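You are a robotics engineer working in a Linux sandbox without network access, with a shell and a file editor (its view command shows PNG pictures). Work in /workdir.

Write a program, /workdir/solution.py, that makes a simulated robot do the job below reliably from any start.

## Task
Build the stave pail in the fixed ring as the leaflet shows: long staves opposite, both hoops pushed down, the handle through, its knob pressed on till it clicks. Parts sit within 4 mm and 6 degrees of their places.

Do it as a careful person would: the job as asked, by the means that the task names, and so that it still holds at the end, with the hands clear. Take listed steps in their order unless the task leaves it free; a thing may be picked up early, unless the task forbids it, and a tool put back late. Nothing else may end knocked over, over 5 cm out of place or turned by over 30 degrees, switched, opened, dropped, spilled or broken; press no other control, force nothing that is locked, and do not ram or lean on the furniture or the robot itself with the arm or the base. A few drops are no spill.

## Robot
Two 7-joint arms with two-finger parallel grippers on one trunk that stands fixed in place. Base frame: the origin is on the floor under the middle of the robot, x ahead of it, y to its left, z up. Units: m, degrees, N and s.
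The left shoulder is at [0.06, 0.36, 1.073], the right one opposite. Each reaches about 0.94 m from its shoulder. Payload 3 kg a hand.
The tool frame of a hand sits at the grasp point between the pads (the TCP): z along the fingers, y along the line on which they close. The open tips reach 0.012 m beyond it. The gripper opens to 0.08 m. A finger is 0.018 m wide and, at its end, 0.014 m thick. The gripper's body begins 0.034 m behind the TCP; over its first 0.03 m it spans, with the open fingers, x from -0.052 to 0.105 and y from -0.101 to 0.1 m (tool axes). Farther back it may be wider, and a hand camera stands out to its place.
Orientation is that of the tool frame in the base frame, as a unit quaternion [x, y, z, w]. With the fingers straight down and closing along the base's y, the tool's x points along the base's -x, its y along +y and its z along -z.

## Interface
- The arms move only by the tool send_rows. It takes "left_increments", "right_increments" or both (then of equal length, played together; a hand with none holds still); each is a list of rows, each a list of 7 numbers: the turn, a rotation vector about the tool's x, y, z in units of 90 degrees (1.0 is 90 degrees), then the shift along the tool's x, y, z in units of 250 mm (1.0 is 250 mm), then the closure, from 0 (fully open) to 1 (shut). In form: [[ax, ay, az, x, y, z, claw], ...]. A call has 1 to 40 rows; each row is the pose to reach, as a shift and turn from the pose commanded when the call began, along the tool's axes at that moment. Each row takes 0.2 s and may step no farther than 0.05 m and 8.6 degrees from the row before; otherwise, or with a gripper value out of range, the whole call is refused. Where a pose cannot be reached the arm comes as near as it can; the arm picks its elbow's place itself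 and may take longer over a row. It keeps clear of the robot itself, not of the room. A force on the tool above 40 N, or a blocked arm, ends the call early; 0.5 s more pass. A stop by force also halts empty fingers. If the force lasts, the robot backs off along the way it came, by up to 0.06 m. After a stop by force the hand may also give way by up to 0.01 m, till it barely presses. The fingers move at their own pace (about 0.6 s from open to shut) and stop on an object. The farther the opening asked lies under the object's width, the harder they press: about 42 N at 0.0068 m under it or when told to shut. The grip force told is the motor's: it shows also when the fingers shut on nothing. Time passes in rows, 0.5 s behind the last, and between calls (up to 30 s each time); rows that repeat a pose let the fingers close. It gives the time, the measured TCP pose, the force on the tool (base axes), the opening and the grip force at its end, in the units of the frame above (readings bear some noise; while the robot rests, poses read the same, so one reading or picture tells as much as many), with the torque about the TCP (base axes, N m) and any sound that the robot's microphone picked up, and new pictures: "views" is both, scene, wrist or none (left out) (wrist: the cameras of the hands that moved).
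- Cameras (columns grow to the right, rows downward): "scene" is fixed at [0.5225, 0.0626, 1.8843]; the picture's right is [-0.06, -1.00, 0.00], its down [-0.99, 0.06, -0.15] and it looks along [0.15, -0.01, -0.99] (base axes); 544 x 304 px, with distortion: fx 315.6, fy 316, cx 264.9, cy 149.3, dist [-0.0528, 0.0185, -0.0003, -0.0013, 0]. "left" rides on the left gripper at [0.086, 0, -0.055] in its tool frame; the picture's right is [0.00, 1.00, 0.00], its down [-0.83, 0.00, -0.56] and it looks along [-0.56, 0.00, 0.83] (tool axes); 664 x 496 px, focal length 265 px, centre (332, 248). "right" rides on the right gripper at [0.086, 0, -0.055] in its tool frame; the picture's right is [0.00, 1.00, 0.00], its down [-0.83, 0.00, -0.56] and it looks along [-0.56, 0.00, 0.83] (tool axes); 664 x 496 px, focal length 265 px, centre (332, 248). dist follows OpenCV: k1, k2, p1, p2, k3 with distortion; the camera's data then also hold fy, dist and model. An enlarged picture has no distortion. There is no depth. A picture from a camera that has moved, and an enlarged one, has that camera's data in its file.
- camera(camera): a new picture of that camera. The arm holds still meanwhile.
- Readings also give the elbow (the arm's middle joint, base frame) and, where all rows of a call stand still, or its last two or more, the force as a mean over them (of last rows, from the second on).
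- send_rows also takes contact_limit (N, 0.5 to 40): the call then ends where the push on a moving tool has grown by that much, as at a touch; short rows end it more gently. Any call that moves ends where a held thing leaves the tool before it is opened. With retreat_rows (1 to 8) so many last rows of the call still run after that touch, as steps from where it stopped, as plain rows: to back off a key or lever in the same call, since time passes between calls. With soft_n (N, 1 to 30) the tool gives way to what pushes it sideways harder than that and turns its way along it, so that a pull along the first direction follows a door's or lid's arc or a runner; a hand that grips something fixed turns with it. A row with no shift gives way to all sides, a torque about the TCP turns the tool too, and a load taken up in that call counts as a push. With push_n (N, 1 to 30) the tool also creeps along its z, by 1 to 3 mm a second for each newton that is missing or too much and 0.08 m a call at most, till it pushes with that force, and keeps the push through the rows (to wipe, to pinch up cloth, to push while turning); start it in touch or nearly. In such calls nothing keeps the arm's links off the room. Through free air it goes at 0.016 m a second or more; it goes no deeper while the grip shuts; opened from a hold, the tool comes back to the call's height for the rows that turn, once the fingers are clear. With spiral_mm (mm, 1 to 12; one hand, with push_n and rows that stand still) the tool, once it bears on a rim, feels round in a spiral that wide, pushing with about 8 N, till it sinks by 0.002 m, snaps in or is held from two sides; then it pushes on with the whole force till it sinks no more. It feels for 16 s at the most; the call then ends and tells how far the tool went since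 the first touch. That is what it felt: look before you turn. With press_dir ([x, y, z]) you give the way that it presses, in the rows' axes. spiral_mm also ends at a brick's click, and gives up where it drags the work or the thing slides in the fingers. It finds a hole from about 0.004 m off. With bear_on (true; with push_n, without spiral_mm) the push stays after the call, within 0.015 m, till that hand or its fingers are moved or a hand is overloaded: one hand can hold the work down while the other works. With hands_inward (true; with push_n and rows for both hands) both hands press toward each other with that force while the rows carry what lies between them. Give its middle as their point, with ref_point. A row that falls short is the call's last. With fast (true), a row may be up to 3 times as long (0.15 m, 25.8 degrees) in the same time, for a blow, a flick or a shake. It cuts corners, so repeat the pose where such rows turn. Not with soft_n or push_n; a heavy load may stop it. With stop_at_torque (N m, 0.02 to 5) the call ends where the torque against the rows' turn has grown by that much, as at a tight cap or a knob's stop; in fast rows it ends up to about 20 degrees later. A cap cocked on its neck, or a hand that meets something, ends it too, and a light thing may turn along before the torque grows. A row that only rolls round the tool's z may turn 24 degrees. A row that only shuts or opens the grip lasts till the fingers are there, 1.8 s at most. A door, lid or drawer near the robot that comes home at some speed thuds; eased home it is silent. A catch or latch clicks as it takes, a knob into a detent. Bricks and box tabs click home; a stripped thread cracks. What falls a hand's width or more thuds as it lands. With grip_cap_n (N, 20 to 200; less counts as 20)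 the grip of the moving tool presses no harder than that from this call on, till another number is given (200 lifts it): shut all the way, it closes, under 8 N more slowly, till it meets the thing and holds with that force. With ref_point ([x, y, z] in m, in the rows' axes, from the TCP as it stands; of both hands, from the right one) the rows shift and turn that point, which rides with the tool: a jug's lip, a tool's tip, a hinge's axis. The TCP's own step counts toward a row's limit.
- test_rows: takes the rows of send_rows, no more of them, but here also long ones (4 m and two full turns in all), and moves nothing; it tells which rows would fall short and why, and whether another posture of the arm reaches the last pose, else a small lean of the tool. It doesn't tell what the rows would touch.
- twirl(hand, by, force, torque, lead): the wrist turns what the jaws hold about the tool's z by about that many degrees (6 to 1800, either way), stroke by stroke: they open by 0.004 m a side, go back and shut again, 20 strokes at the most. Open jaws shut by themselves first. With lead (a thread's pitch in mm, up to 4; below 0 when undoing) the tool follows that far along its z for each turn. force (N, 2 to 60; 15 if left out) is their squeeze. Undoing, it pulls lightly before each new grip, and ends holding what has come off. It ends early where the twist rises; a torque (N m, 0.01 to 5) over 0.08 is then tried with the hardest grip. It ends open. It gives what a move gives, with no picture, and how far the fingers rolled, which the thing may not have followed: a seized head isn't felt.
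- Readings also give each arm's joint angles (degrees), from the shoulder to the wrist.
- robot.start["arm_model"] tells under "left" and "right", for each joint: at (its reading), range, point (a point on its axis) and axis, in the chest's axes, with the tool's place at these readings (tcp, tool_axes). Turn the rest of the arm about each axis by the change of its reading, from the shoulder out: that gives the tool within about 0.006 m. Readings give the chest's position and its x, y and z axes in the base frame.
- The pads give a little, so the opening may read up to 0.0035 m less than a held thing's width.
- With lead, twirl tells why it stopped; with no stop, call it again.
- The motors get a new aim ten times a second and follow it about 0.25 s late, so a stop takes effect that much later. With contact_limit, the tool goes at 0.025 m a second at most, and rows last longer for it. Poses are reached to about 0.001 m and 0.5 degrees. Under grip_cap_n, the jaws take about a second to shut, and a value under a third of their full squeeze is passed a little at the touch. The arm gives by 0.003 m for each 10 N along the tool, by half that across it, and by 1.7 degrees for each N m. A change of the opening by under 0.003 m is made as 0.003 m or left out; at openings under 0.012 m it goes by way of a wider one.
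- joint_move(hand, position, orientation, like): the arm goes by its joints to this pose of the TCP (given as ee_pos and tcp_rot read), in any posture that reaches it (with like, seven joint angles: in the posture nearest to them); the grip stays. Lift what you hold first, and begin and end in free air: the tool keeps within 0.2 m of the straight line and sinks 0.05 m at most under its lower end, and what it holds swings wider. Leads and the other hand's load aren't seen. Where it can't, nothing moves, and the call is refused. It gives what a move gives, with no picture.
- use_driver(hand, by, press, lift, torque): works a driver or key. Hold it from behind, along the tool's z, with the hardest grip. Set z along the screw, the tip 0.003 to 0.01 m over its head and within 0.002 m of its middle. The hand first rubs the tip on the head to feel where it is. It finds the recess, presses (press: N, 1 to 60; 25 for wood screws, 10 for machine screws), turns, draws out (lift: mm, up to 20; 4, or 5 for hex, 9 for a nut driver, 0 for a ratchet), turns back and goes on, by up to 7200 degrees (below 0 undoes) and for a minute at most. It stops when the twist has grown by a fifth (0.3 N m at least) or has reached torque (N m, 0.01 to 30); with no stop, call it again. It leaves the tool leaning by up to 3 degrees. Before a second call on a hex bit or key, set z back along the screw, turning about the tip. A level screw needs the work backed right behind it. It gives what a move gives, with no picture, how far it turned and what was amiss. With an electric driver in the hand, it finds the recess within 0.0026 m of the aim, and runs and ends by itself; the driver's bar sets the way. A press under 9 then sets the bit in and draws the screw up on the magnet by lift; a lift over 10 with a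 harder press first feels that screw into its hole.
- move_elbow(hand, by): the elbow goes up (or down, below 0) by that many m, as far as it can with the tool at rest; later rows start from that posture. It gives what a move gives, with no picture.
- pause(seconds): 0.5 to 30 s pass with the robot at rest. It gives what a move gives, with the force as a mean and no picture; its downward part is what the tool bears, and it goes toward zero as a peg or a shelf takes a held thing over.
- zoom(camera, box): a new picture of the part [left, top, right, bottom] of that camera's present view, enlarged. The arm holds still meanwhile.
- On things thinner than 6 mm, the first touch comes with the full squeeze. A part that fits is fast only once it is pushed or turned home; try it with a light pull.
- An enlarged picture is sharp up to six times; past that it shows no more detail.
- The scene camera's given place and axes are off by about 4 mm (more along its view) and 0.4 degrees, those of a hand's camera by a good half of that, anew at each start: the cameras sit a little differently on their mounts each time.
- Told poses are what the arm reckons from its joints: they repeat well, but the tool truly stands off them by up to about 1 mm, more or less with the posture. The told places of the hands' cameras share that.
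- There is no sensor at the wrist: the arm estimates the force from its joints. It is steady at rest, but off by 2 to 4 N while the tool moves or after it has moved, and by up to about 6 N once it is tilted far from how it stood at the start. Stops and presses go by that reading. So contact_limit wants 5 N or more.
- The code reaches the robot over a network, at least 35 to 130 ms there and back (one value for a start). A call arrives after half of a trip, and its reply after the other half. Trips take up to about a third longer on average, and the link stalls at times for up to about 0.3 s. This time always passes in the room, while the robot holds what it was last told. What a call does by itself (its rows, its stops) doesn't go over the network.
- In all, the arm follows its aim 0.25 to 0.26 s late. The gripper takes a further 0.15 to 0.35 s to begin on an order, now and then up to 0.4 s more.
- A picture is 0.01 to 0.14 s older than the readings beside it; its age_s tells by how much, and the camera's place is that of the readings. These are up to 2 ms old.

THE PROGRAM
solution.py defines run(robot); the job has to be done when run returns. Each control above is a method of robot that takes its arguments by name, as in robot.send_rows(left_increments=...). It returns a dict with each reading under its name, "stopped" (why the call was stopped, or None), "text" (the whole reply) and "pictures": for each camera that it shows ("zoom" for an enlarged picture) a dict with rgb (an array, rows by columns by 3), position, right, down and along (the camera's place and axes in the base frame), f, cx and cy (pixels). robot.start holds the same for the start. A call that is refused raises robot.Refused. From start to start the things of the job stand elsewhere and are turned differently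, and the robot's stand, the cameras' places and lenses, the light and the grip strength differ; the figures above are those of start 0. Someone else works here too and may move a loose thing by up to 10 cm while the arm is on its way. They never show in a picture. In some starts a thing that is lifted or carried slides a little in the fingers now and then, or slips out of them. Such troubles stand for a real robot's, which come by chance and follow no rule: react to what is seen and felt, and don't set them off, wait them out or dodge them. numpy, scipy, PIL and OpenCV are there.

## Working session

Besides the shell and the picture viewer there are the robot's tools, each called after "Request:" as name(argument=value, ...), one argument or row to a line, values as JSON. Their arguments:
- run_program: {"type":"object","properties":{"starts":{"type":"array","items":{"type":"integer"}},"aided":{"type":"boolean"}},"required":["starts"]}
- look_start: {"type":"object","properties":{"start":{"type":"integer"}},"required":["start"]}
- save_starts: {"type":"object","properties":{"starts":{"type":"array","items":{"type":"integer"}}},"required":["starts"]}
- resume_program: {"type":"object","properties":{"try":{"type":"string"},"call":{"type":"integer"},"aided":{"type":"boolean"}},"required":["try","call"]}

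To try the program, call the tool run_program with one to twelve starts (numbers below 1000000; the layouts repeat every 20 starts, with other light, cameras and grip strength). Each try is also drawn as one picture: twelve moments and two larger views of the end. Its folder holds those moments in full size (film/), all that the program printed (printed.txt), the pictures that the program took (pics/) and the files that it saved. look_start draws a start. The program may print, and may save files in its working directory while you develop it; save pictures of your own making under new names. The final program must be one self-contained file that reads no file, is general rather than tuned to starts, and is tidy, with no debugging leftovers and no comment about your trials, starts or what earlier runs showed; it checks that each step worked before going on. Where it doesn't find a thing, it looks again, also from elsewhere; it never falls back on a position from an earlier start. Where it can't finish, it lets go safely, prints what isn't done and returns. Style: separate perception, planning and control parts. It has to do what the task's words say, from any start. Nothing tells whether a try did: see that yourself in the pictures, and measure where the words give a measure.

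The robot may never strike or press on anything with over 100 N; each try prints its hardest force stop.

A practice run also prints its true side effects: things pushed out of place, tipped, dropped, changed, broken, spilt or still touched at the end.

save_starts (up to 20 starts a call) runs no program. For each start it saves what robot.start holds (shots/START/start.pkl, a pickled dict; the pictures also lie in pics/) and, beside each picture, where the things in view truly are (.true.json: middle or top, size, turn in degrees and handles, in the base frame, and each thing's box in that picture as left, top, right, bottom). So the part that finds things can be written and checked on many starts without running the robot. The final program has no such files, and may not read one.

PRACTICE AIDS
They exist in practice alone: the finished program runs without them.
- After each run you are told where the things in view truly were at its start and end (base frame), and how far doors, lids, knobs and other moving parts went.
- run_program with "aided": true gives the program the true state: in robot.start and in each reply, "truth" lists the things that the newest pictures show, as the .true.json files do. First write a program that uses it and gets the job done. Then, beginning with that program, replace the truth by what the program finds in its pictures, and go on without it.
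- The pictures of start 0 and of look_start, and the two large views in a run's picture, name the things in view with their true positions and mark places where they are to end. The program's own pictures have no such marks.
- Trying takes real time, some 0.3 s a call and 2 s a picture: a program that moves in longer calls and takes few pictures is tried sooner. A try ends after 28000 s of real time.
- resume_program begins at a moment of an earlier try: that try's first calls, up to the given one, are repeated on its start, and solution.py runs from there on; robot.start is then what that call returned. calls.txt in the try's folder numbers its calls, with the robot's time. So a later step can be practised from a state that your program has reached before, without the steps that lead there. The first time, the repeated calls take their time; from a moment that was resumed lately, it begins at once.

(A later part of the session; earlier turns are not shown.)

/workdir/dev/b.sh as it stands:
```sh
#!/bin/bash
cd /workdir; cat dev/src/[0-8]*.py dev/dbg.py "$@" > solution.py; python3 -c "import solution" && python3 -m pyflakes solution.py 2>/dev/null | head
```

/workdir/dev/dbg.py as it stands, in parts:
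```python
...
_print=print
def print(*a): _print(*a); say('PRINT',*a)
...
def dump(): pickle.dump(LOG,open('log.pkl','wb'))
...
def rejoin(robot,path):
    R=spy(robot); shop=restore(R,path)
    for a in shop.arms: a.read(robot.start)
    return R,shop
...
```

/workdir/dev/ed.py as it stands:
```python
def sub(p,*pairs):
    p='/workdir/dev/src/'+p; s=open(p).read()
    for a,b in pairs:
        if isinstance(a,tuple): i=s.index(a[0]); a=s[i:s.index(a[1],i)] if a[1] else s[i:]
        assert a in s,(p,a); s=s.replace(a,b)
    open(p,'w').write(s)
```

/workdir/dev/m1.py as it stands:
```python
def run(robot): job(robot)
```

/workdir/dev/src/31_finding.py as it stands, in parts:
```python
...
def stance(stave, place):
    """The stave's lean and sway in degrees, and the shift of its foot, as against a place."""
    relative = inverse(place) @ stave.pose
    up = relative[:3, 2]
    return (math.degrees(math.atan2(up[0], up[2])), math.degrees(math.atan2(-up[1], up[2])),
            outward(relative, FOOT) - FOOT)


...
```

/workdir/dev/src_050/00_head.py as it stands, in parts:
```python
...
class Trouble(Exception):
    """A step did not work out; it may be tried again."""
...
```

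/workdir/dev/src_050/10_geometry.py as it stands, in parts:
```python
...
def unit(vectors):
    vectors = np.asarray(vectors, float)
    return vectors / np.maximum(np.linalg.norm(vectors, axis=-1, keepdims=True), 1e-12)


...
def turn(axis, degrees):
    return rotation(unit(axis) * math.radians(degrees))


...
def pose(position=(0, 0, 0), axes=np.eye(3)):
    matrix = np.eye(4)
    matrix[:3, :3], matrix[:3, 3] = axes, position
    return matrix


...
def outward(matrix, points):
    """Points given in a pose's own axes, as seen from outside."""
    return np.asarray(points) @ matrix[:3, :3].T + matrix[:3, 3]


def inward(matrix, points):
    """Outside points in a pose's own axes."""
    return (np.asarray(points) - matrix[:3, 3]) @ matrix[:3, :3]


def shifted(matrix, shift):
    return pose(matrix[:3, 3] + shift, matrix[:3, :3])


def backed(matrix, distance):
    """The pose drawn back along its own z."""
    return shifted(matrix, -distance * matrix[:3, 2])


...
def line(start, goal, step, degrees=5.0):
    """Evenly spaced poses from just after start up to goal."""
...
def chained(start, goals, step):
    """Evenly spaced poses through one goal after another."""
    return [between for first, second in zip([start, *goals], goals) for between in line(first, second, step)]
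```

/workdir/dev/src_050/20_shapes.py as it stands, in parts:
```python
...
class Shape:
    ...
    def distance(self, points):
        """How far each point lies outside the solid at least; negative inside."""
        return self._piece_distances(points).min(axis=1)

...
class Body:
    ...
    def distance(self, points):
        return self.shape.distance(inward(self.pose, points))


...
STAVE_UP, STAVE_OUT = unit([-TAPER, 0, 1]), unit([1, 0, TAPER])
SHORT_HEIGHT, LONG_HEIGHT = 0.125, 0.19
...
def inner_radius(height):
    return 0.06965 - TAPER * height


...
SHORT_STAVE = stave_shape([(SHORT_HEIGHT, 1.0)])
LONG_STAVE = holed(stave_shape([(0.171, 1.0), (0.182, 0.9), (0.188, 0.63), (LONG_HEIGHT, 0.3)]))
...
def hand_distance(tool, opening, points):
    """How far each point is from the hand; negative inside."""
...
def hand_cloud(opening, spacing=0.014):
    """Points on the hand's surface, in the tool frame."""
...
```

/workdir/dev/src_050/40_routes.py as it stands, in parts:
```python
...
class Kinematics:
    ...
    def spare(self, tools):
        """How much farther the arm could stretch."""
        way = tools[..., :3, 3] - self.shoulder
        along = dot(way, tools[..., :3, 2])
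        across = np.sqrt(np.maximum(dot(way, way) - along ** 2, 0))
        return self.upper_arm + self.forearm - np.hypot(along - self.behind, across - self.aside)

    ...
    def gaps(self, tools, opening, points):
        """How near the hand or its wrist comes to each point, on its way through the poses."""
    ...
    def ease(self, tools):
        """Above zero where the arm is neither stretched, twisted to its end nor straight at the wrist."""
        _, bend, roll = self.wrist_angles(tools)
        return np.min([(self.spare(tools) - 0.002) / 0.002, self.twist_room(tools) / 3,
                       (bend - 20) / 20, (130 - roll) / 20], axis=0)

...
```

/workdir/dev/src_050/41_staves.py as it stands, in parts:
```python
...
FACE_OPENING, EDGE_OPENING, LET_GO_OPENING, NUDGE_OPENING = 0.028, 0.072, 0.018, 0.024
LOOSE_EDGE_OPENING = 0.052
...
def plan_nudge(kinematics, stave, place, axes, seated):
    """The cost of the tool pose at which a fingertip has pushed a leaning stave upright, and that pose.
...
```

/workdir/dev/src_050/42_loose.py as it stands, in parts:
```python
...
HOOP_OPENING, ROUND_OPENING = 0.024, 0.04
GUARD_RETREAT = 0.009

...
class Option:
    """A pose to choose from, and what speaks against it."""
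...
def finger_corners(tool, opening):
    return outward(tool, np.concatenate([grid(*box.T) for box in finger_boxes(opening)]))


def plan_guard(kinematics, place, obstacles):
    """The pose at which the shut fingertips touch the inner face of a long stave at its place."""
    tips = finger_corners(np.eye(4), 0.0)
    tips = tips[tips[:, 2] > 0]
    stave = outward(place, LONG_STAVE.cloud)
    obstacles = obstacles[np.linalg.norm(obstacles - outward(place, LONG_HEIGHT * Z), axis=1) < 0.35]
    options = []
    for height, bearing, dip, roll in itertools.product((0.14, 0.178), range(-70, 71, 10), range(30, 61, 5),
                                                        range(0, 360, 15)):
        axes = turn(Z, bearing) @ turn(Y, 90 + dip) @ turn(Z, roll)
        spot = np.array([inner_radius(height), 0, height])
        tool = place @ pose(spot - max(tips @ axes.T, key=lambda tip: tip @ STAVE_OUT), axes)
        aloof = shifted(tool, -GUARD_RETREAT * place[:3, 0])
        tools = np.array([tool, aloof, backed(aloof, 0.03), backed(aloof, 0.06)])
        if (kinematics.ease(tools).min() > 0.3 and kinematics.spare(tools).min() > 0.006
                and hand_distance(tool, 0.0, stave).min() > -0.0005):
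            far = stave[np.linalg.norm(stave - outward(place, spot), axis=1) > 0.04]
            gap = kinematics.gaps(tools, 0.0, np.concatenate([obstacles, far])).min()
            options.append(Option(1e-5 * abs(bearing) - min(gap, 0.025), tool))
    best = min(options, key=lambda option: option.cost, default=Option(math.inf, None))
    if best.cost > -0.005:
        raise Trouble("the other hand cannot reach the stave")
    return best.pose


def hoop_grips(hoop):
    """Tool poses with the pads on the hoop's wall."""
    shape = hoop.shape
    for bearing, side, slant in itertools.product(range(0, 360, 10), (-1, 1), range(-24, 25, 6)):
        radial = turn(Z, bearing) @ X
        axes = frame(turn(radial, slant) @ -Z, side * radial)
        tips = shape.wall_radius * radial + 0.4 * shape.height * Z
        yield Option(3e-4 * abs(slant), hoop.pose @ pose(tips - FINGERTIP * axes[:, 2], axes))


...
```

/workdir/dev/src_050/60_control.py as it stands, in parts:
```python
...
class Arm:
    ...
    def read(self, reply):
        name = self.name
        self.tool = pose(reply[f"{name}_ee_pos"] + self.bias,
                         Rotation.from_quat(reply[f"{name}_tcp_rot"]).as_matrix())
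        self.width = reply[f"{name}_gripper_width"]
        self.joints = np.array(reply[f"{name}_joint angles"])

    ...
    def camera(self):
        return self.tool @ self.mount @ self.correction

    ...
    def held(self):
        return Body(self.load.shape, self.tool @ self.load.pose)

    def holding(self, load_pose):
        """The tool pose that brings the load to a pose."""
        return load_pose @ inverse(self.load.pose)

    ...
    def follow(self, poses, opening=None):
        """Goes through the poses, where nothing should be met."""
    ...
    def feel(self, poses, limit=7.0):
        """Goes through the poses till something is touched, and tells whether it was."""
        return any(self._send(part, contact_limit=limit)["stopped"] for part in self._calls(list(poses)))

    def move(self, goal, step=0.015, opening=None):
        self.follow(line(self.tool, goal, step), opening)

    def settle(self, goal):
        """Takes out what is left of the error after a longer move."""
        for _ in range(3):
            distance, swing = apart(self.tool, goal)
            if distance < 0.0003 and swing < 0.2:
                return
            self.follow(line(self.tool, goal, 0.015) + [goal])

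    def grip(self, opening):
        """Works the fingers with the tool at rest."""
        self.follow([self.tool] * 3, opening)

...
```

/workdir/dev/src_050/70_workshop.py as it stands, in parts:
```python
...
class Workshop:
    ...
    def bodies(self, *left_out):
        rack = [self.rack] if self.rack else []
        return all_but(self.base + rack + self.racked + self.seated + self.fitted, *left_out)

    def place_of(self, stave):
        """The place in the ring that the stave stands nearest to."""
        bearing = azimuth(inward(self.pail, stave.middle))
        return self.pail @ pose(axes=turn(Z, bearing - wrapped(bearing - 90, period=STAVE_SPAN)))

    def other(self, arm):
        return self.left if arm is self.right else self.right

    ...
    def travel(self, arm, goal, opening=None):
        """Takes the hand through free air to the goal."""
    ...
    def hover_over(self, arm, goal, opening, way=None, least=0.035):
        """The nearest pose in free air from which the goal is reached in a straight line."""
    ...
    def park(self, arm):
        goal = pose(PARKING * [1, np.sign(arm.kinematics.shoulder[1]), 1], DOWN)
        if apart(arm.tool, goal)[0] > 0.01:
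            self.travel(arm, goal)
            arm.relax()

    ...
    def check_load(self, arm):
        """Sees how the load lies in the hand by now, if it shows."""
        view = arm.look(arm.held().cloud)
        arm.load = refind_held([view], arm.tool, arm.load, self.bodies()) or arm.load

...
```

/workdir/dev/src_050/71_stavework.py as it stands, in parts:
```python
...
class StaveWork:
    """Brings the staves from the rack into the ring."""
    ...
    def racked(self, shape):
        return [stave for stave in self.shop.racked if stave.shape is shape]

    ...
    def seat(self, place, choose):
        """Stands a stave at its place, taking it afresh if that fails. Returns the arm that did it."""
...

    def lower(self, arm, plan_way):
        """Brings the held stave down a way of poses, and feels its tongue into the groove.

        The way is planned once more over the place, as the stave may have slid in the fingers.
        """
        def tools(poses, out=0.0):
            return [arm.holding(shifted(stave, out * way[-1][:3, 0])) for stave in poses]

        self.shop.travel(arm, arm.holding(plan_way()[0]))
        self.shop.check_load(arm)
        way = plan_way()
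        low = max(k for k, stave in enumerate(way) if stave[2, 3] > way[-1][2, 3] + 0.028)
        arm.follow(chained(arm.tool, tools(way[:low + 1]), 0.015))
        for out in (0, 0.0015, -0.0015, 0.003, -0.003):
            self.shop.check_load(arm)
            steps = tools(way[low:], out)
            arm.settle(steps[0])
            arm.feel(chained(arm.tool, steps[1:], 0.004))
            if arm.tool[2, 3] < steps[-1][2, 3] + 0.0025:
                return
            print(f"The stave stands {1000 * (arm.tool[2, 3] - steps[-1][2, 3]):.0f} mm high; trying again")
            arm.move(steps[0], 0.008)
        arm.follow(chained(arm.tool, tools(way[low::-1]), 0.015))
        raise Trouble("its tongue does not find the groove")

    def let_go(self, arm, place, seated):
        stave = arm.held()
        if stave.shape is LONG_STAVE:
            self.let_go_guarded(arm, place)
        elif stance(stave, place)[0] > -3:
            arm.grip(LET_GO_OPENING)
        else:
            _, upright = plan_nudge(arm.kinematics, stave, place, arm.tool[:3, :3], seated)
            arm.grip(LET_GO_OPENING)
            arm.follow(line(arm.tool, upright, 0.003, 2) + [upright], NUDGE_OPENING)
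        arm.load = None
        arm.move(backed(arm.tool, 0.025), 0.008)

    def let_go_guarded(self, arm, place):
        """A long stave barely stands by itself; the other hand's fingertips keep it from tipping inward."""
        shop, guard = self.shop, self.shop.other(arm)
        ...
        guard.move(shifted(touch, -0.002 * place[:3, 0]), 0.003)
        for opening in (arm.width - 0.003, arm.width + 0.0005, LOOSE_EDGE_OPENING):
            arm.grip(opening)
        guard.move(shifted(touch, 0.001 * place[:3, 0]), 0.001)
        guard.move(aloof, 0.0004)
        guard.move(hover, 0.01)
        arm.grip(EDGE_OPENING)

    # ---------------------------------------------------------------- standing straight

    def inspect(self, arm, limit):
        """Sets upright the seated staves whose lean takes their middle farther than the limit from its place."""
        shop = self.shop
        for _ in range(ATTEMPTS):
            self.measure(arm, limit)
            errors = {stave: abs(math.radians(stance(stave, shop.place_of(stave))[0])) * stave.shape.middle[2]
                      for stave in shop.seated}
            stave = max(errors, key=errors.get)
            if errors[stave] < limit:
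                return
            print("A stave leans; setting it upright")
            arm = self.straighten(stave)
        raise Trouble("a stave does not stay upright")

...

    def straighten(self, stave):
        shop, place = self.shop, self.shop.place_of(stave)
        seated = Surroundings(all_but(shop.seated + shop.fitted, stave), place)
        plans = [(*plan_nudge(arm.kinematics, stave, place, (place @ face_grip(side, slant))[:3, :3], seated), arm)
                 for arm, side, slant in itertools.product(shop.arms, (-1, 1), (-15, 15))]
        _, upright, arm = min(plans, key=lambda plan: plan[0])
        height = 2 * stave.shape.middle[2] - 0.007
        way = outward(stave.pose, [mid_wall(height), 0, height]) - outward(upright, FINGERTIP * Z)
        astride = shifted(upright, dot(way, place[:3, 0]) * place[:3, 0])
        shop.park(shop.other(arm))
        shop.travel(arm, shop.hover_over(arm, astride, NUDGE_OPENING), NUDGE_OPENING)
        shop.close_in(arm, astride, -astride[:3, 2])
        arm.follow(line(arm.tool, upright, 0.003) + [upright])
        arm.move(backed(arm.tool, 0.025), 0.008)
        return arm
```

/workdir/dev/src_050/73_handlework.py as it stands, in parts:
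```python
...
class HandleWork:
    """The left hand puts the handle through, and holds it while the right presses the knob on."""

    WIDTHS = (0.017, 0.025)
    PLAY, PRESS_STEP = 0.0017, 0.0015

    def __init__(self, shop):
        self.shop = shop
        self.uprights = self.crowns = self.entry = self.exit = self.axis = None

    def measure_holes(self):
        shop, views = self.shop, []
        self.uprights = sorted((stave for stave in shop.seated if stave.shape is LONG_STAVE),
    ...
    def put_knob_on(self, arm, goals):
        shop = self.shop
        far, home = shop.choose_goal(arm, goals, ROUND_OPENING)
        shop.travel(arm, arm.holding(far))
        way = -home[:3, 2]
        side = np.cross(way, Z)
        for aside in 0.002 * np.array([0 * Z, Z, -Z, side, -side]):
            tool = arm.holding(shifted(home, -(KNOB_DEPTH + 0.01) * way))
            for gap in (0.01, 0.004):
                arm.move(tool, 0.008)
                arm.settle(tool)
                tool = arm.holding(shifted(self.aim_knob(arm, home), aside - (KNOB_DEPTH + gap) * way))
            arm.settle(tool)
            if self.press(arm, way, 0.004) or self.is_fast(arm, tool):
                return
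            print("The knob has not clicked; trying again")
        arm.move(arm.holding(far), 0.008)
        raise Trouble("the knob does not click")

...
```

```bash
cd /workdir; cat > dev/e1.py <<'EOF'
exec(open('/workdir/dev/ed.py').read())
sub('42_loose.py',(('def plan_guard(','def hoop_grips'),'''def plan_guard(kinematics, stave, place, obstacles):
    """Two poses of the shut fingertips: just off a long stave's inner face, and on it once it is upright."""
    tips = finger_corners(np.eye(4), 0.0)
    tips = tips[tips[:, 2] > 0]
    upright, present = outward(place, LONG_STAVE.cloud), stave.cloud
    obstacles = obstacles[np.linalg.norm(obstacles - outward(place, LONG_HEIGHT * Z), axis=1) < 0.35]
    options = []
    for height, bearing, dip, roll in itertools.product((0.14, 0.178), range(-70, 71, 10), range(30, 61, 5),
                                                        range(0, 360, 15)):
        axes = turn(Z, bearing) @ turn(Y, 90 + dip) @ turn(Z, roll)
        spot = np.array([inner_radius(height), 0, height])
        touch = place @ pose(spot - max(tips @ axes.T, key=lambda tip: tip @ STAVE_OUT), axes)
        tipped = max(spot[0] - inward(place, outward(stave.pose, spot))[0], 0)
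        aloof = shifted(touch, -(GUARD_GAP + tipped) * place[:3, 0])
        tools = np.array([touch, aloof, backed(aloof, 0.03), backed(aloof, 0.06)])
        if (kinematics.ease(tools).min() > 0.3 and kinematics.spare(tools).min() > 0.006
                and hand_distance(touch, 0.0, upright).min() > -0.0005
                and hand_distance(aloof, 0.0, present).min() > GUARD_GAP / 2):
            far = upright[np.linalg.norm(upright - outward(place, spot), axis=1) > 0.04]
            gap = kinematics.gaps(tools, 0.0, np.concatenate([obstacles, far])).min()
            if gap > 0.005:
                options.append(Option(1e-5 * abs(bearing) - min(gap, 0.025), np.array([aloof, touch])))
    return min(options, key=lambda option: option.cost, default=Option(math.inf, None))


'''),('GUARD_RETREAT = 0.009','GUARD_GAP, GUARD_PUSH = 0.009, 0.0035'))
sub('71_stavework.py',(('    def lower(self','    # ---------------------------------------------------------------- standing straight'),'''    def lower(self, arm, plan_way):
        """Brings the held stave down a way of poses, and feels its tongue into the groove.

        The way is planned anew after every look, as the stave may have slid in the fingers.
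        If that fails, the hand goes back up as it came.
        """
        def legs(out=0.0):
            self.shop.check_load(arm)
            way = plan_way()
            low = max(k for k, stave in enumerate(way) if stave[2, 3] > way[-1][2, 3] + 0.028)
            tools = [arm.holding(shifted(stave, out * way[-1][:3, 0])) for stave in way]
            return tools[:low + 1], tools[low:]

        self.shop.travel(arm, arm.holding(plan_way()[0]))
        upper, _ = legs()
        arm.follow(chained(arm.tool, upper, 0.015))
        try:
            for out in (0, 0.0015, -0.0015, 0.003, -0.003):
                _, last = legs(out)
                arm.settle(last[0])
                arm.feel(chained(arm.tool, last[1:], 0.004))
                if arm.tool[2, 3] < last[-1][2, 3] + 0.0025:
                    return
                print(f"The stave stands {1000 * (arm.tool[2, 3] - last[-1][2, 3]):.0f} mm high; trying again")
                arm.move(last[0], 0.008)
            raise Trouble("its tongue does not find the groove")
        except Trouble:
            arm.follow(chained(arm.tool, upper[::-1], 0.015))
            raise

    def let_go(self, arm, place, seated):
        stave = arm.held()
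        if stave.shape is LONG_STAVE:
            self.let_go_guarded(arm, place)
        elif stance(stave, place)[0] > -1.5:
            arm.grip(LET_GO_OPENING)
        else:
            _, upright = plan_nudge(arm.kinematics, stave, place, arm.tool[:3, :3], seated)
            arm.grip(LET_GO_OPENING)
            arm.follow(line(arm.tool, upright, 0.003, 2) + [upright], NUDGE_OPENING)
        arm.load = None
        arm.move(backed(arm.tool, 0.025), 0.008)

    def let_go_guarded(self, arm, place):
        """A long stave barely stands by itself; the other hand's fingertips keep it from tipping inward."""
        shop, guard = self.shop, self.shop.other(arm)
        obstacles = [outward(arm.tool, hand_cloud(LOOSE_EDGE_OPENING)), *(body.cloud for body in shop.bodies())]
        plan = plan_guard(guard.kinematics, arm.held(), place, np.concatenate(obstacles))
        with contextlib.nullcontext() if plan.pose is None else self.propped(guard, *plan.pose):
            for opening in (arm.width - 0.003, arm.width + 0.0005, LOOSE_EDGE_OPENING):
                arm.grip(opening)
        arm.grip(EDGE_OPENING)

    @contextlib.contextmanager
    def propped(self, guard, aloof, touch):
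        """Holds the fingertips just inside a long stave; then tips it outward and lets it come to rest slowly."""
        out = unit(touch[:3, 3] - aloof[:3, 3])
        hover = self.shop.hover_over(guard, aloof, 0.0)
        self.shop.travel(guard, hover, 0.0)
        guard.move(aloof, 0.01)
        guard.settle(aloof)
        guard.move(shifted(touch, -0.002 * out), 0.003)
        yield
        guard.move(shifted(touch, GUARD_PUSH * out), 0.001)
        guard.move(shifted(touch, -0.006 * out), 0.0004)
        guard.follow(chained(guard.tool, [aloof, hover], 0.008))

'''),
('''            arm = self.straighten(stave)
''','''            tipped = stave.shape is LONG_STAVE and stance(stave, shop.place_of(stave))[0] < 0
            arm = self.prop(stave) if tipped and not shop.fitted else self.straighten(stave)
'''),
('''    def straighten(self, stave):
''','''    def prop(self, stave):
        """Raises a long stave that has tipped inward. Returns the arm that did it."""
        shop, place = self.shop, self.shop.place_of(stave)
        obstacles = np.concatenate([body.cloud for body in shop.bodies(stave)])
        plans = {arm: plan_guard(arm.kinematics, stave, place, obstacles) for arm in shop.arms}
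        arm = min(plans, key=lambda arm: plans[arm].cost)
        if plans[arm].pose is None:
            return self.straighten(stave)
        shop.park(shop.other(arm))
        with self.propped(arm, *plans[arm].pose):
            stave.pose = place
        return arm

    def straighten(self, stave):
        """Sets a stave upright with the fingers astride its top. Returns the arm that did it."""
'''))
sub('73_handlework.py',('    PLAY, PRESS_STEP = 0.0017, 0.0015','    PLAY, PRESS_STEP, SAG = 0.0017, 0.0015, 0.001'),
('for aside in 0.002 * np.array([0 * Z, Z, -Z, side, -side]):','for aside in self.SAG * Z + 0.002 * np.array([0 * Z, -Z, Z, side, -side]):'))
EOF
python3 dev/e1.py; grep -n "" runs/051_start22/dbg.txt | sed -n 9,30p | cut -c1-160; sed -n 145,152p runs/051_start22/calls.txt | cut -c1-150; cat dev/m3.py
```

```text
9:[90] ######## step 1 standing the staves in the ring
10:[90] === seat -90
11:[96] racked lean -0.6 sway 0.1 foot [ 0.   0.7 -0.6] sup 0.73 vs truth [ 1.   0.1 -0.5] tilt 0/0.6
12:[100] held LON shift [-0.2 -1.1  1.3] turn [0.  0.2 0.6] sup 0.71 vs truth [ 1.   0.6 -0.3] tilt 1/0.4
13:[105] held LON shift [ 0.8 -0.2 -1.4] turn [-0.3 -0.   0. ] sup 0.83 vs truth [ 0.4  1.5 -0.8] tilt 0/0.2
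14:[107] held LON shift [ 0.1 -0.1  0.2] turn [-0.  -0.  -0.1] sup 0.83 vs truth [ 0.7  1.1 -0.8] tilt 0/0.4
15:[138] seated -90 lean -13.0 sway -0.3 foot [0.  0.4 0.9] sup 0.84 vs truth [ 1.   0.4 -1.9] tilt 13/13.0
16:[143] seated -90 lean -12.9 sway -0.2 foot [-0.2  0.5  1.8] sup 0.84 vs truth [ 0.7  0.4 -1. ] tilt 13/12.9
17:[149] seated -90 lean -12.8 sway -0.1 foot [-0.2  0.4  2. ] sup 0.85 vs truth [ 0.6  0.3 -0.7] tilt 13/12.8
18:[149] PRINT A stave leans; setting it upright
19:[166] seated NONE
20:[171] seated NONE
21:[176] seated NONE
22:[176] PRINT GAVE UP 1 a stave does not stand in the groove
23:[176] Traceback (most recent call last):
24:  File "solution.py", line 2492, in job
25:    steps[k][1]()
26:    ~~~~~~~~~~~^^
27:  File "solution.py", line 1837, in run
28:    self.inspect(arm, 0.0035)
29:    ~~~~~~~~~~~~^^^^^^^^^^^^^
30:  File "solution.py", line 2485, in insp2
145 223.4 s send_rows
146 224.3 s send_rows
147 225.4 s send_rows
148 226.4 s send_rows
149 226.5 s zoom
150 233.4 s send_rows
151 234.4 s send_rows
152 235.4 s send_rows
def snap(R):
    r=R.camera(camera='scene'); return [(t['centre'],t['tilt']) for t in r['truth'] if ('long' in t['name'] or 'bottom' in t['name'])]
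def run(robot):
    R,shop=rejoin(robot,'/workdir/runs/051_start32/state_0.pkl'); g=shop.right; shop.left.opening=0
    for k in range(3): _print(snap(R),R.pause(seconds=2)['left_wrist_force'])
    P=shop.pail; first=Body(LONG_STAVE,P@pose(axes=turn(Z,-90))); shop.racked=[b for b in shop.racked if b.shape is SHORT_STAVE]; shop.seated=[first]
    z=unit([0.353,0.613,-0.707]); x=unit([-0.353,-0.613,-0.707]); al=pose([0.814,0.132,0.934],frame(z,np.cross(z,x))); g.grip(0.)
    r=shop.router(g).route(g.tool,g.twist,backed(al,.035)); g.follow(r[:-7])
    for p in chained(g.tool,r[-7:]+[al],.02):
        g.follow([p]); s=snap(R); d=hand_distance(g.tool,0,first.cloud); _print('%.1f'%(d.min()*1e3),inward(g.tool,first.cloud[d.argmin()])*1e3,s[:1])
        if s and s[0][1]>1: break
```

```bash
cd /workdir; cat > dev/m3.py <<'EOF'
def snap(R):
    r=R.camera(camera='scene'); return [(t['name'][:6],t['centre'],t['tilt']) for t in r['truth'] if ('long' in t['name'] or 'bottom' in t['name'])]
def run(robot):
    R,shop=rejoin(robot,'/workdir/runs/051_start22/state_fail.pkl'); W=StaveWork(shop); W.handover=min(W.racked(SHORT_STAVE), key=lambda s: W.distance(shop.left, s)).pose
    _print(snap(R))
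    try:
        W.inspect(shop.right,.0035); _print(snap(R))
        arm=W.seat(shop.pail@pose(axes=turn(Z,90)),W.choose_long); W.inspect(arm,.0035); _print(snap(R))
    finally: dump()
EOF
dev/b.sh dev/m3.py
```

```text
(no output)
```

Request:
resume_program(
  try="051_start22",
  call=148,
  aided=true,
)

```text
start 22: the program ran to its end; ended at 400 s after 94 calls; force stops 0; side effects: none; picture: runs/060_start22/film.png
truly, at the start (base frame, m): long stave middle [0.854, -0.263, 0.843], turned -180.0 degrees; short stave middle [0.785, -0.18, 0.81], turned -180.0 degrees; short stave middle [0.785, -0.097, 0.81], turned -180.0 degrees; short stave middle [0.717, -0.263, 0.81], turned -180.0 degrees; short stave middle [0.717, -0.18, 0.81], turned -180.0 degrees; long stave middle [0.854, -0.097, 0.843], turned -180.0 degrees; short stave middle [0.717, -0.097, 0.81], turned -180.0 degrees; short stave middle [0.649, -0.263, 0.81], turned -180.0 degrees; short stave middle [0.649, -0.18, 0.81], turned -180.0 degrees; short stave middle [0.649, -0.097, 0.81], turned -180.0 degrees; broad hoop middle [0.882, 0.308, 0.749], turned -89.0 degrees; narrow hoop middle [0.685, 0.489, 0.746], turned -94.0 degrees; pail handle middle [0.644, 0.134, 0.758], turned 0.0 degrees; handle knob middle [0.639, -0.006, 0.75], turned -2.0 degrees; pail bottom middle [0.81, 0.1, 0.761], turned -90.0 degrees
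truly, at the end (base frame, m): long stave middle [0.81, 0.029, 0.85], turned -90.0 degrees; short stave middle [0.785, -0.18, 0.81], turned -180.0 degrees; short stave middle [0.785, -0.097, 0.81], turned -180.0 degrees; short stave middle [0.717, -0.263, 0.81], turned -180.0 degrees; short stave middle [0.717, -0.18, 0.81], turned -180.0 degrees; long stave middle [0.81, 0.172, 0.85], turned 90.0 degrees; short stave middle [0.717, -0.097, 0.81], turned -180.0 degrees; short stave middle [0.649, -0.263, 0.81], turned -180.0 degrees; short stave middle [0.649, -0.18, 0.81], turned -180.0 degrees; short stave middle [0.649, -0.097, 0.81], turned -180.0 degrees; broad hoop middle [0.882, 0.308, 0.749], turned -89.0 degrees; narrow hoop middle [0.685, 0.489, 0.746], turned -94.0 degrees; pail handle middle [0.644, 0.134, 0.758], turned 0.0 degrees; handle knob middle [0.639, -0.006, 0.75], turned -2.0 degrees; pail bottom middle [0.81, 0.1, 0.761], turned -90.0 degrees; leaflet middle [1.167, 0.087, 0.873], turned -95.0 degrees
[('long s', [0.81, 0.047, 0.849], 13), ('long s', [0.854, -0.097, 0.843], 0), ('pail b', [0.81, 0.1, 0.761], 0)]
A stave leans; setting it upright
[('long s', [0.81, 0.029, 0.85], 0), ('long s', [0.854, -0.097, 0.843], 0), ('pail b', [0.81, 0.1, 0.761], 0)]
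[('long s', [0.81, 0.029, 0.85], 0), ('long s', [0.81, 0.172, 0.85], 0), ('pail b', [0.81, 0.1, 0.761], 0)]
```

```bash
cd /workdir; dev/b.sh dev/m1.py; cp -r dev/src dev/src_061
```

```text
(no output)
```

Request:
run_program(
  starts=[44,46,48,53,54,55,57,58,59,41],
  aided=true,
)

```text
start 44: the program ran to its end; ended at 1751 s after 1180 calls; force stops 0; side effects: none; picture: runs/061_start44/film.png
truly, at the start (base frame, m): long stave middle [0.854, -0.263, 0.843], turned -180.0 degrees; short stave middle [0.785, -0.18, 0.81], turned -180.0 degrees; short stave middle [0.785, -0.097, 0.81], turned -180.0 degrees; short stave middle [0.717, -0.263, 0.81], turned -180.0 degrees; short stave middle [0.717, -0.18, 0.81], turned -180.0 degrees; long stave middle [0.854, -0.097, 0.843], turned -180.0 degrees; short stave middle [0.717, -0.097, 0.81], turned -180.0 degrees; short stave middle [0.649, -0.263, 0.81], turned -180.0 degrees; short stave middle [0.649, -0.18, 0.81], turned -180.0 degrees; short stave middle [0.649, -0.097, 0.81], turned -180.0 degrees; broad hoop middle [0.882, 0.335, 0.749], turned -87.0 degrees; narrow hoop middle [0.686, 0.45, 0.746], turned -98.0 degrees; pail handle middle [0.644, 0.134, 0.758], turned 0.0 degrees; handle knob middle [0.681, 0.003, 0.75], turned 25.0 degrees; pail bottom middle [0.81, 0.1, 0.761], turned -90.0 degrees
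truly, at the end (base frame, m): long stave middle [0.81, 0.028, 0.85], turned -90.0 degrees; short stave middle [0.88, 0.122, 0.817], turned 18.0 degrees; short stave middle [0.88, 0.077, 0.817], turned -19.0 degrees; short stave middle [0.74, 0.077, 0.817], turned -162.0 degrees; short stave middle [0.74, 0.122, 0.817], turned 163.0 degrees; long stave middle [0.81, 0.172, 0.85], turned 90.0 degrees; short stave middle [0.853, 0.159, 0.817], turned 55.0 degrees; short stave middle [0.767, 0.041, 0.817], turned -126.0 degrees; short stave middle [0.766, 0.159, 0.817], turned 126.0 degrees; short stave middle [0.853, 0.04, 0.817], turned -54.0 degrees; broad hoop middle [0.811, 0.1, 0.792], turned -108.0 degrees; narrow hoop middle [0.811, 0.1, 0.853], turned 102.0 degrees; pail handle middle [0.81, 0.104, 0.919], turned 0.0 degrees; handle knob middle [0.81, 0.016, 0.919], turned 0.0 degrees
Putting the handle through: the pail has been pushed
Putting the handle through: the pail has been pushed
real 2076

start 46: the program ran to its end; ended at 934 s after 593 calls; force stops 0; side effects: none; picture: runs/061_start46/film.png
truly, at the start (base frame, m): long stave middle [0.854, -0.263, 0.843], turned -180.0 degrees; short stave middle [0.785, -0.18, 0.81], turned -180.0 degrees; short stave middle [0.785, -0.097, 0.81], turned -180.0 degrees; short stave middle [0.717, -0.263, 0.81], turned -180.0 degrees; short stave middle [0.717, -0.18, 0.81], turned -180.0 degrees; long stave middle [0.854, -0.097, 0.843], turned -180.0 degrees; short stave middle [0.717, -0.097, 0.81], turned -180.0 degrees; short stave middle [0.649, -0.263, 0.81], turned -180.0 degrees; short stave middle [0.649, -0.18, 0.81], turned -180.0 degrees; short stave middle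 [0.649, -0.097, 0.81], turned -180.0 degrees; broad hoop middle [0.889, 0.372, 0.749], turned -98.0 degrees; narrow hoop middle [0.669, 0.491, 0.746], turned -90.0 degrees; pail handle middle [0.644, 0.134, 0.758], turned 0.0 degrees; handle knob middle [0.599, -0.008, 0.75], turned 1.0 degrees; pail bottom middle [0.81, 0.1, 0.761], turned -90.0 degrees
truly, at the end (base frame, m): long stave middle [0.81, 0.027, 0.85], turned -90.0 degrees; short stave middle [0.881, 0.121, 0.818], turned 18.0 degrees; short stave middle [0.88, 0.076, 0.817], turned -19.0 degrees; short stave middle [0.705, -0.357, 0.76], turned 94.0 degrees; short stave middle [0.717, -0.18, 0.81], turned -180.0 degrees; long stave middle [0.81, 0.172, 0.85], turned 90.0 degrees; short stave middle [0.855, 0.158, 0.817], turned 54.0 degrees; short stave middle [0.767, 0.041, 0.817], turned -126.0 degrees; short stave middle [0.766, 0.159, 0.817], turned 126.0 degrees; short stave middle [0.852, 0.04, 0.817], turned -54.0 degrees; broad hoop middle [0.889, 0.372, 0.749], turned -98.0 degrees; narrow hoop middle [0.669, 0.491, 0.746], turned -90.0 degrees; pail handle middle [0.644, 0.134, 0.758], turned 0.0 degrees; handle knob middle [0.599, -0.008, 0.75], turned 1.0 degrees
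A stave leans; setting it upright
Taking a stave: it slipped out of the fingers
Taking a stave: the fingers did not close on it
Taking a stave: the fingers did not close on it
Taking a stave: the fingers did not close on it
Taking a stave: the fingers did not close on it
Taking a stave: the fingers did not close on it
GAVE UP 1 a stave could not be taken from the rack
real 989

start 48: the program ran to its end; ended at 1436 s after 987 calls; force stops 0; side effects: none; picture: runs/061_start48/film.png
truly, at the start (base frame, m): long stave middle [0.854, -0.263, 0.843], turned -180.0 degrees; short stave middle [0.785, -0.18, 0.81], turned -180.0 degrees; short stave middle [0.785, -0.097, 0.81], turned -180.0 degrees; short stave middle [0.717, -0.263, 0.81], turned -180.0 degrees; short stave middle [0.717, -0.18, 0.81], turned -180.0 degrees; long stave middle [0.854, -0.097, 0.843], turned -180.0 degrees; short stave middle [0.717, -0.097, 0.81], turned -180.0 degrees; short stave middle [0.649, -0.263, 0.81], turned -180.0 degrees; short stave middle [0.649, -0.18, 0.81], turned -180.0 degrees; short stave middle [0.649, -0.097, 0.81], turned -180.0 degrees; broad hoop middle [0.889, 0.381, 0.749], turned -88.0 degrees; narrow hoop middle [0.671, 0.354, 0.746], turned -94.0 degrees; pail handle middle [0.644, 0.134, 0.758], turned 0.0 degrees; handle knob middle [0.659, -0.018, 0.75], turned 5.0 degrees; pail bottom middle [0.81, 0.1, 0.761], turned -90.0 degrees
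truly, at the end (base frame, m): long stave middle [0.812, 0.028, 0.85], turned -90.0 degrees; short stave middle [0.88, 0.123, 0.817], turned 19.0 degrees; short stave middle [0.881, 0.078, 0.817], turned -17.0 degrees; short stave middle [0.741, 0.077, 0.817], turned -162.0 degrees; short stave middle [0.74, 0.122, 0.817], turned 163.0 degrees; long stave middle [0.81, 0.172, 0.85], turned 90.0 degrees; short stave middle [0.853, 0.16, 0.817], turned 55.0 degrees; short stave middle [0.768, 0.041, 0.817], turned -126.0 degrees; short stave middle [0.767, 0.16, 0.817], turned 126.0 degrees; short stave middle [0.855, 0.041, 0.818], turned -53.0 degrees; broad hoop middle [0.811, 0.101, 0.792], turned -106.0 degrees; narrow hoop middle [0.811, 0.101, 0.853], turned 7.0 degrees; pail handle middle [0.812, 0.104, 0.919], turned 1.0 degrees; handle knob middle [0.813, 0.016, 0.919], turned 1.0 degrees
The stave stands 22 mm high; trying again
real 1849

start 53: the program ran to its end; ended at 1466 s after 1000 calls; force stops 0; side effects: none; picture: runs/061_start53/film.png
truly, at the start (base frame, m): long stave middle [0.854, -0.263, 0.843], turned -180.0 degrees; short stave middle [0.785, -0.18, 0.81], turned -180.0 degrees; short stave middle [0.785, -0.097, 0.81], turned -180.0 degrees; short stave middle [0.717, -0.263, 0.81], turned -180.0 degrees; short stave middle [0.717, -0.18, 0.81], turned -180.0 degrees; long stave middle [0.854, -0.097, 0.843], turned -180.0 degrees; short stave middle [0.717, -0.097, 0.81], turned -180.0 degrees; short stave middle [0.649, -0.263, 0.81], turned -180.0 degrees; short stave middle [0.649, -0.18, 0.81], turned -180.0 degrees; short stave middle [0.649, -0.097, 0.81], turned -180.0 degrees; broad hoop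 middle [0.908, 0.359, 0.749], turned -100.0 degrees; narrow hoop middle [0.689, 0.442, 0.746], turned -87.0 degrees; pail handle middle [0.644, 0.134, 0.758], turned 0.0 degrees; handle knob middle [0.694, 0.025, 0.75], turned 23.0 degrees; pail bottom middle [0.81, 0.1, 0.761], turned -90.0 degrees
truly, at the end (base frame, m): long stave middle [0.811, 0.028, 0.85], turned -90.0 degrees; short stave middle [0.88, 0.123, 0.817], turned 18.0 degrees; short stave middle [0.88, 0.078, 0.817], turned -18.0 degrees; short stave middle [0.741, 0.076, 0.817], turned -161.0 degrees; short stave middle [0.74, 0.122, 0.817], turned 162.0 degrees; long stave middle [0.81, 0.172, 0.85], turned 90.0 degrees; short stave middle [0.853, 0.159, 0.817], turned 54.0 degrees; short stave middle [0.768, 0.04, 0.817], turned -125.0 degrees; short stave middle [0.767, 0.159, 0.817], turned 126.0 degrees; short stave middle [0.854, 0.041, 0.817], turned -54.0 degrees; broad hoop middle [0.81, 0.1, 0.792], turned -120.0 degrees; narrow hoop middle [0.81, 0.1, 0.853], turned 13.0 degrees; pail handle middle [0.81, 0.104, 0.919], turned 0.0 degrees; handle knob middle [0.81, 0.016, 0.919], turned -180.0 degrees
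A stave leans; setting it upright
The stave stands 22 mm high; trying again
The stave stands 10 mm high; trying again
real 1844

start 54: the program ran to its end; ended at 1486 s after 985 calls; force stops 0; side effects: none; picture: runs/061_start54/film.png
truly, at the start (base frame, m): long stave middle [0.854, -0.263, 0.843], turned -180.0 degrees; short stave middle [0.785, -0.18, 0.81], turned -180.0 degrees; short stave middle [0.785, -0.097, 0.81], turned -180.0 degrees; short stave middle [0.717, -0.263, 0.81], turned -180.0 degrees; short stave middle [0.717, -0.18, 0.81], turned -180.0 degrees; long stave middle [0.854, -0.097, 0.843], turned -180.0 degrees; short stave middle [0.717, -0.097, 0.81], turned -180.0 degrees; short stave middle [0.649, -0.263, 0.81], turned -180.0 degrees; short stave middle [0.649, -0.18, 0.81], turned -180.0 degrees; short stave middle [0.649, -0.097, 0.81], turned -180.0 degrees; broad hoop middle [0.907, 0.306, 0.749], turned -90.0 degrees; narrow hoop middle [0.686, 0.427, 0.746], turned -81.0 degrees; pail handle middle [0.644, 0.134, 0.758], turned 0.0 degrees; handle knob middle [0.628, -0.012, 0.75], turned -5.0 degrees; pail bottom middle [0.81, 0.1, 0.761], turned -90.0 degrees
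truly, at the end (base frame, m): long stave middle [0.81, 0.028, 0.85], turned -90.0 degrees; short stave middle [0.881, 0.121, 0.817], turned 17.0 degrees; short stave middle [0.88, 0.076, 0.817], turned -19.0 degrees; short stave middle [0.74, 0.077, 0.817], turned -162.0 degrees; short stave middle [0.741, 0.123, 0.817], turned 162.0 degrees; long stave middle [0.812, 0.171, 0.85], turned 90.0 degrees; short stave middle [0.855, 0.158, 0.817], turned 54.0 degrees; short stave middle [0.767, 0.041, 0.817], turned -126.0 degrees; short stave middle [0.768, 0.16, 0.817], turned 126.0 degrees; short stave middle [0.853, 0.04, 0.817], turned -55.0 degrees; broad hoop middle [0.81, 0.1, 0.792], turned -110.0 degrees; narrow hoop middle [0.81, 0.1, 0.853], turned 19.0 degrees; pail handle middle [0.811, 0.102, 0.919], turned -1.0 degrees; handle knob middle [0.809, 0.014, 0.919], turned -1.0 degrees
The stave stands 12 mm high; trying again
The stave stands 13 mm high; trying again
real 1846

start 55: the program ran to its end; ended at 277 s after 186 calls; force stops 0; side effects: none; picture: runs/061_start55/film.png
truly, at the start (base frame, m): long stave middle [0.854, -0.263, 0.843], turned -180.0 degrees; short stave middle [0.785, -0.18, 0.81], turned -180.0 degrees; short stave middle [0.785, -0.097, 0.81], turned -180.0 degrees; short stave middle [0.717, -0.263, 0.81], turned -180.0 degrees; short stave middle [0.717, -0.18, 0.81], turned -180.0 degrees; long stave middle [0.854, -0.097, 0.843], turned -180.0 degrees; short stave middle [0.717, -0.097, 0.81], turned -180.0 degrees; short stave middle [0.649, -0.263, 0.81], turned -180.0 degrees; short stave middle [0.649, -0.18, 0.81], turned -180.0 degrees; short stave middle [0.649, -0.097, 0.81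], turned -180.0 degrees; broad hoop middle [0.895, 0.361, 0.749], turned -82.0 degrees; narrow hoop middle [0.703, 0.43, 0.746], turned -88.0 degrees; pail handle middle [0.644, 0.134, 0.758], turned 0.0 degrees; handle knob middle [0.597, 0.035, 0.75], turned 2.0 degrees; pail bottom middle [0.81, 0.1, 0.761], turned -90.0 degrees
truly, at the end (base frame, m): long stave middle [0.758, -0.232, 0.778], turned 18.0 degrees; short stave middle [0.79, -0.179, 0.811], turned -180.0 degrees; short stave middle [0.785, -0.097, 0.81], turned -180.0 degrees; short stave middle [0.722, -0.266, 0.811], turned -180.0 degrees; short stave middle [0.722, -0.167, 0.811], turned -180.0 degrees; long stave middle [0.854, -0.097, 0.843], turned -180.0 degrees; short stave middle [0.717, -0.097, 0.81], turned -180.0 degrees; short stave middle [0.649, -0.263, 0.81], turned -180.0 degrees; short stave middle [0.649, -0.18, 0.81], turned -180.0 degrees; short stave middle [0.649, -0.097, 0.81], turned -180.0 degrees; broad hoop middle [0.895, 0.361, 0.749], turned -82.0 degrees; narrow hoop middle [0.703, 0.43, 0.746], turned -88.0 degrees; pail handle middle [0.644, 0.134, 0.758], turned 0.0 degrees; handle knob middle [0.597, 0.035, 0.75], turned 2.0 degrees
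The stave stands 14 mm high; trying again
The stave stands 13 mm high; trying again
The stave stands 13 mm high; trying again
The stave stands 11 mm high; trying again
The stave stands 10 mm high; trying again
Seating a stave: its tongue does not find the groove
The stave stands 21 mm high; trying again
The stave stands 38 mm high; trying again
The stave stands 10 mm high; trying again
The stave stands 7 mm high; trying again
The stave stands 22 mm high; trying again
GAVE UP 1 its tongue does not find the groove
real 290

start 57: the program ran to its end; ended at 1326 s after 847 calls; force stops 0; side effects: none; picture: runs/061_start57/film.png
truly, at the start (base frame, m): long stave middle [0.854, -0.263, 0.843], turned -180.0 degrees; short stave middle [0.785, -0.18, 0.81], turned -180.0 degrees; short stave middle [0.785, -0.097, 0.81], turned -180.0 degrees; short stave middle [0.717, -0.263, 0.81], turned -180.0 degrees; short stave middle [0.717, -0.18, 0.81], turned -180.0 degrees; long stave middle [0.854, -0.097, 0.843], turned -180.0 degrees; short stave middle [0.717, -0.097, 0.81], turned -180.0 degrees; short stave middle [0.649, -0.263, 0.81], turned -180.0 degrees; short stave middle [0.649, -0.18, 0.81], turned -180.0 degrees; short stave middle [0.649, -0.097, 0.81], turned -180.0 degrees; broad hoop middle [0.943, 0.347, 0.749], turned -73.0 degrees; narrow hoop middle [0.701, 0.41, 0.746], turned -94.0 degrees; pail handle middle [0.644, 0.134, 0.758], turned 0.0 degrees; handle knob middle [0.724, -0.012, 0.75], turned 9.0 degrees
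truly, at the end (base frame, m): long stave middle [0.813, 0.028, 0.85], turned -88.0 degrees; short stave middle [0.88, 0.124, 0.817], turned 20.0 degrees; short stave middle [0.88, 0.079, 0.817], turned -16.0 degrees; short stave middle [0.717, -0.263, 0.81], turned -180.0 degrees; short stave middle [0.648, -0.1, 0.81], turned 179.0 degrees; long stave middle [0.809, 0.172, 0.85], turned 90.0 degrees; short stave middle [0.853, 0.16, 0.817], turned 54.0 degrees; short stave middle [0.649, -0.263, 0.81], turned -180.0 degrees; short stave middle [0.649, -0.18, 0.81], turned -180.0 degrees; short stave middle [0.855, 0.041, 0.817], turned -52.0 degrees; broad hoop middle [0.943, 0.347, 0.749], turned -73.0 degrees; narrow hoop middle [0.701, 0.41, 0.746], turned -94.0 degrees; pail handle middle [0.644, 0.134, 0.758], turned 0.0 degrees; handle knob middle [0.724, -0.012, 0.75], turned 9.0 degrees
A stave leans; setting it upright
The stave stands 3 mm high; trying again
The stave stands 17 mm high; trying again
The stave stands 3 mm high; trying again
The stave stands 16 mm high; trying again
The stave stands 19 mm high; trying again
The stave stands 15 mm high; trying again
The stave stands 15 mm high; trying again
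The stave stands 14 mm high; trying again
The stave stands 3 mm high; trying again
The stave stands 14 mm high; trying again
Seating a stave: its tongue does not find the groove
The stave stands 3 mm high; trying again
The stave stands 3 mm high; trying again
The stave stands 14 mm high; trying again
The stave stands 3 mm high; trying again
The stave stands 14 mm high; trying again
Seating a stave: its tongue does not find the groove
The stave stands 3 mm high; trying again
The stave stands 3 mm high; trying again
The stave stands 14 mm high; trying again
The stave stands 3 mm high; trying again
The stave stands 12 mm high; trying again
Seating a stave: its tongue does not find the groove
The stave stands 3 mm high; trying again
The stave stands 3 mm high; trying again
The stave stands 12 mm high; trying again
The stave stands 4 mm high; trying again
Seating a stave: as it is held, there is no way down to the stave's place
The stave stands 4 mm high; trying again
The stave stands 4 mm high; trying again
The stave stands 15 mm high; trying again
The stave stands 4 mm high; trying again
The stave stands 12 mm high; trying again
Seating a stave: its tongue does not find the groove
Seating a stave: as it is held, there is no way down to the stave's place
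GAVE UP 1 a stave could not be seated
real 1629

start 58: the program ran to its end; ended at 246 s after 157 calls; force stops 0; side effects: none; picture: runs/061_start58/film.png
truly, at the start (base frame, m): long stave middle [0.854, -0.263, 0.843], turned -180.0 degrees; short stave middle [0.785, -0.18, 0.81], turned -180.0 degrees; short stave middle [0.785, -0.097, 0.81], turned -180.0 degrees; short stave middle [0.717, -0.263, 0.81], turned -180.0 degrees; short stave middle [0.717, -0.18, 0.81], turned -180.0 degrees; long stave middle [0.854, -0.097, 0.843], turned -180.0 degrees; short stave middle [0.717, -0.097, 0.81], turned -180.0 degrees; short stave middle [0.649, -0.263, 0.81], turned -180.0 degrees; short stave middle [0.649, -0.18, 0.81], turned -180.0 degrees; short stave middle [0.649, -0.097, 0.81], turned -180.0 degrees; broad hoop middle [0.905, 0.332, 0.749], turned -95.0 degrees; narrow hoop middle [0.675, 0.34, 0.746], turned -89.0 degrees; pail handle middle [0.644, 0.134, 0.758], turned 0.0 degrees; handle knob middle [0.675, 0.017, 0.75], turned -1.0 degrees; pail bottom middle [0.81, 0.1, 0.761], turned -90.0 degrees
truly, at the end (base frame, m): long stave middle [0.81, 0.029, 0.85], turned -91.0 degrees; short stave middle [0.785, -0.18, 0.81], turned -180.0 degrees; short stave middle [0.785, -0.097, 0.81], turned -180.0 degrees; short stave middle [0.717, -0.263, 0.81], turned -180.0 degrees; short stave middle [0.717, -0.18, 0.81], turned -180.0 degrees; long stave middle [0.993, -0.078, 0.747], turned -111.0 degrees; short stave middle [0.717, -0.097, 0.81], turned -180.0 degrees; short stave middle [0.649, -0.263, 0.81], turned -180.0 degrees; short stave middle [0.649, -0.18, 0.81], turned -180.0 degrees; short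 stave middle [0.649, -0.097, 0.81], turned -180.0 degrees; broad hoop middle [0.905, 0.332, 0.749], turned -95.0 degrees; narrow hoop middle [0.675, 0.34, 0.746], turned -89.0 degrees; pail handle middle [0.644, 0.134, 0.758], turned 0.0 degrees; handle knob middle [0.675, 0.017, 0.75], turned -1.0 degrees
GAVE UP 1 it slipped out of the fingers
real 252

start 59: the program ran to its end; ended at 1554 s after 1040 calls; force stops 0; side effects: none; picture: runs/061_start59/film.png
truly, at the start (base frame, m): long stave middle [0.854, -0.263, 0.843], turned -180.0 degrees; short stave middle [0.785, -0.18, 0.81], turned -180.0 degrees; short stave middle [0.785, -0.097, 0.81], turned -180.0 degrees; short stave middle [0.717, -0.263, 0.81], turned -180.0 degrees; short stave middle [0.717, -0.18, 0.81], turned -180.0 degrees; long stave middle [0.854, -0.097, 0.843], turned -180.0 degrees; short stave middle [0.717, -0.097, 0.81], turned -180.0 degrees; short stave middle [0.649, -0.263, 0.81], turned -180.0 degrees; short stave middle [0.649, -0.18, 0.81], turned -180.0 degrees; short stave middle [0.649, -0.097, 0.81], turned -180.0 degrees; broad hoop middle [0.901, 0.374, 0.749], turned -97.0 degrees; narrow hoop middle [0.693, 0.467, 0.746], turned -87.0 degrees; pail handle middle [0.644, 0.134, 0.758], turned 0.0 degrees; handle knob middle [0.696, -0.016, 0.75], turned -24.0 degrees; pail bottom middle [0.81, 0.1, 0.761], turned -90.0 degrees
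truly, at the end (base frame, m): long stave middle [0.812, 0.028, 0.85], turned -90.0 degrees; short stave middle [0.88, 0.123, 0.817], turned 18.0 degrees; short stave middle [0.88, 0.078, 0.817], turned -18.0 degrees; short stave middle [0.74, 0.121, 0.817], turned 163.0 degrees; short stave middle [0.768, 0.04, 0.817], turned -125.0 degrees; long stave middle [0.81, 0.172, 0.85], turned 90.0 degrees; short stave middle [0.853, 0.16, 0.817], turned 54.0 degrees; short stave middle [0.767, 0.16, 0.817], turned 126.0 degrees; short stave middle [0.741, 0.076, 0.817], turned -161.0 degrees; short stave middle [0.855, 0.041, 0.817], turned -54.0 degrees; broad hoop middle [0.811, 0.101, 0.792], turned -117.0 degrees; narrow hoop middle [0.811, 0.101, 0.853], turned 13.0 degrees; pail handle middle [0.811, 0.104, 0.919], turned 0.0 degrees; handle knob middle [0.812, 0.016, 0.919], turned 0.0 degrees
A stave leans; setting it upright
The stave stands 22 mm high; trying again
The stave stands 9 mm high; trying again
real 1909

start 41: the program ran to its end; ended at 1499 s after 948 calls; force stops 0; side effects: none; picture: runs/061_start41/film.png
truly, at the start (base frame, m): long stave middle [0.854, -0.263, 0.843], turned -180.0 degrees; short stave middle [0.785, -0.18, 0.81], turned -180.0 degrees; short stave middle [0.785, -0.097, 0.81], turned -180.0 degrees; short stave middle [0.717, -0.263, 0.81], turned -180.0 degrees; short stave middle [0.717, -0.18, 0.81], turned -180.0 degrees; long stave middle [0.854, -0.097, 0.843], turned -180.0 degrees; short stave middle [0.717, -0.097, 0.81], turned -180.0 degrees; short stave middle [0.649, -0.263, 0.81], turned -180.0 degrees; short stave middle [0.649, -0.18, 0.81], turned -180.0 degrees;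 short stave middle [0.649, -0.097, 0.81], turned -180.0 degrees; broad hoop middle [0.87, 0.335, 0.749], turned -90.0 degrees; narrow hoop middle [0.688, 0.414, 0.746], turned -86.0 degrees; pail handle middle [0.644, 0.134, 0.758], turned 0.0 degrees; handle knob middle [0.671, 0.014, 0.75], turned -19.0 degrees; pail bottom middle [0.81, 0.1, 0.761], turned -90.0 degrees
truly, at the end (base frame, m): long stave middle [0.81, 0.028, 0.85], turned -90.0 degrees; short stave middle [0.88, 0.121, 0.817], turned 18.0 degrees; short stave middle [0.88, 0.076, 0.817], turned -18.0 degrees; short stave middle [0.74, 0.076, 0.817], turned -162.0 degrees; short stave middle [0.74, 0.122, 0.817], turned 162.0 degrees; long stave middle [0.81, 0.172, 0.85], turned 90.0 degrees; short stave middle [0.854, 0.158, 0.817], turned 54.0 degrees; short stave middle [0.767, 0.04, 0.817], turned -126.0 degrees; short stave middle [0.766, 0.159, 0.817], turned 126.0 degrees; short stave middle [0.853, 0.04, 0.817], turned -55.0 degrees; broad hoop middle [0.81, 0.1, 0.792], turned -100.0 degrees; narrow hoop middle [0.81, 0.1, 0.853], turned 14.0 degrees; pail handle middle [0.81, 0.103, 0.919], turned 0.0 degrees; handle knob middle [0.81, 0.016, 0.919], turned 180.0 degrees
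A stave leans; setting it upright
The stave stands 8 mm high; trying again
real 1777
```

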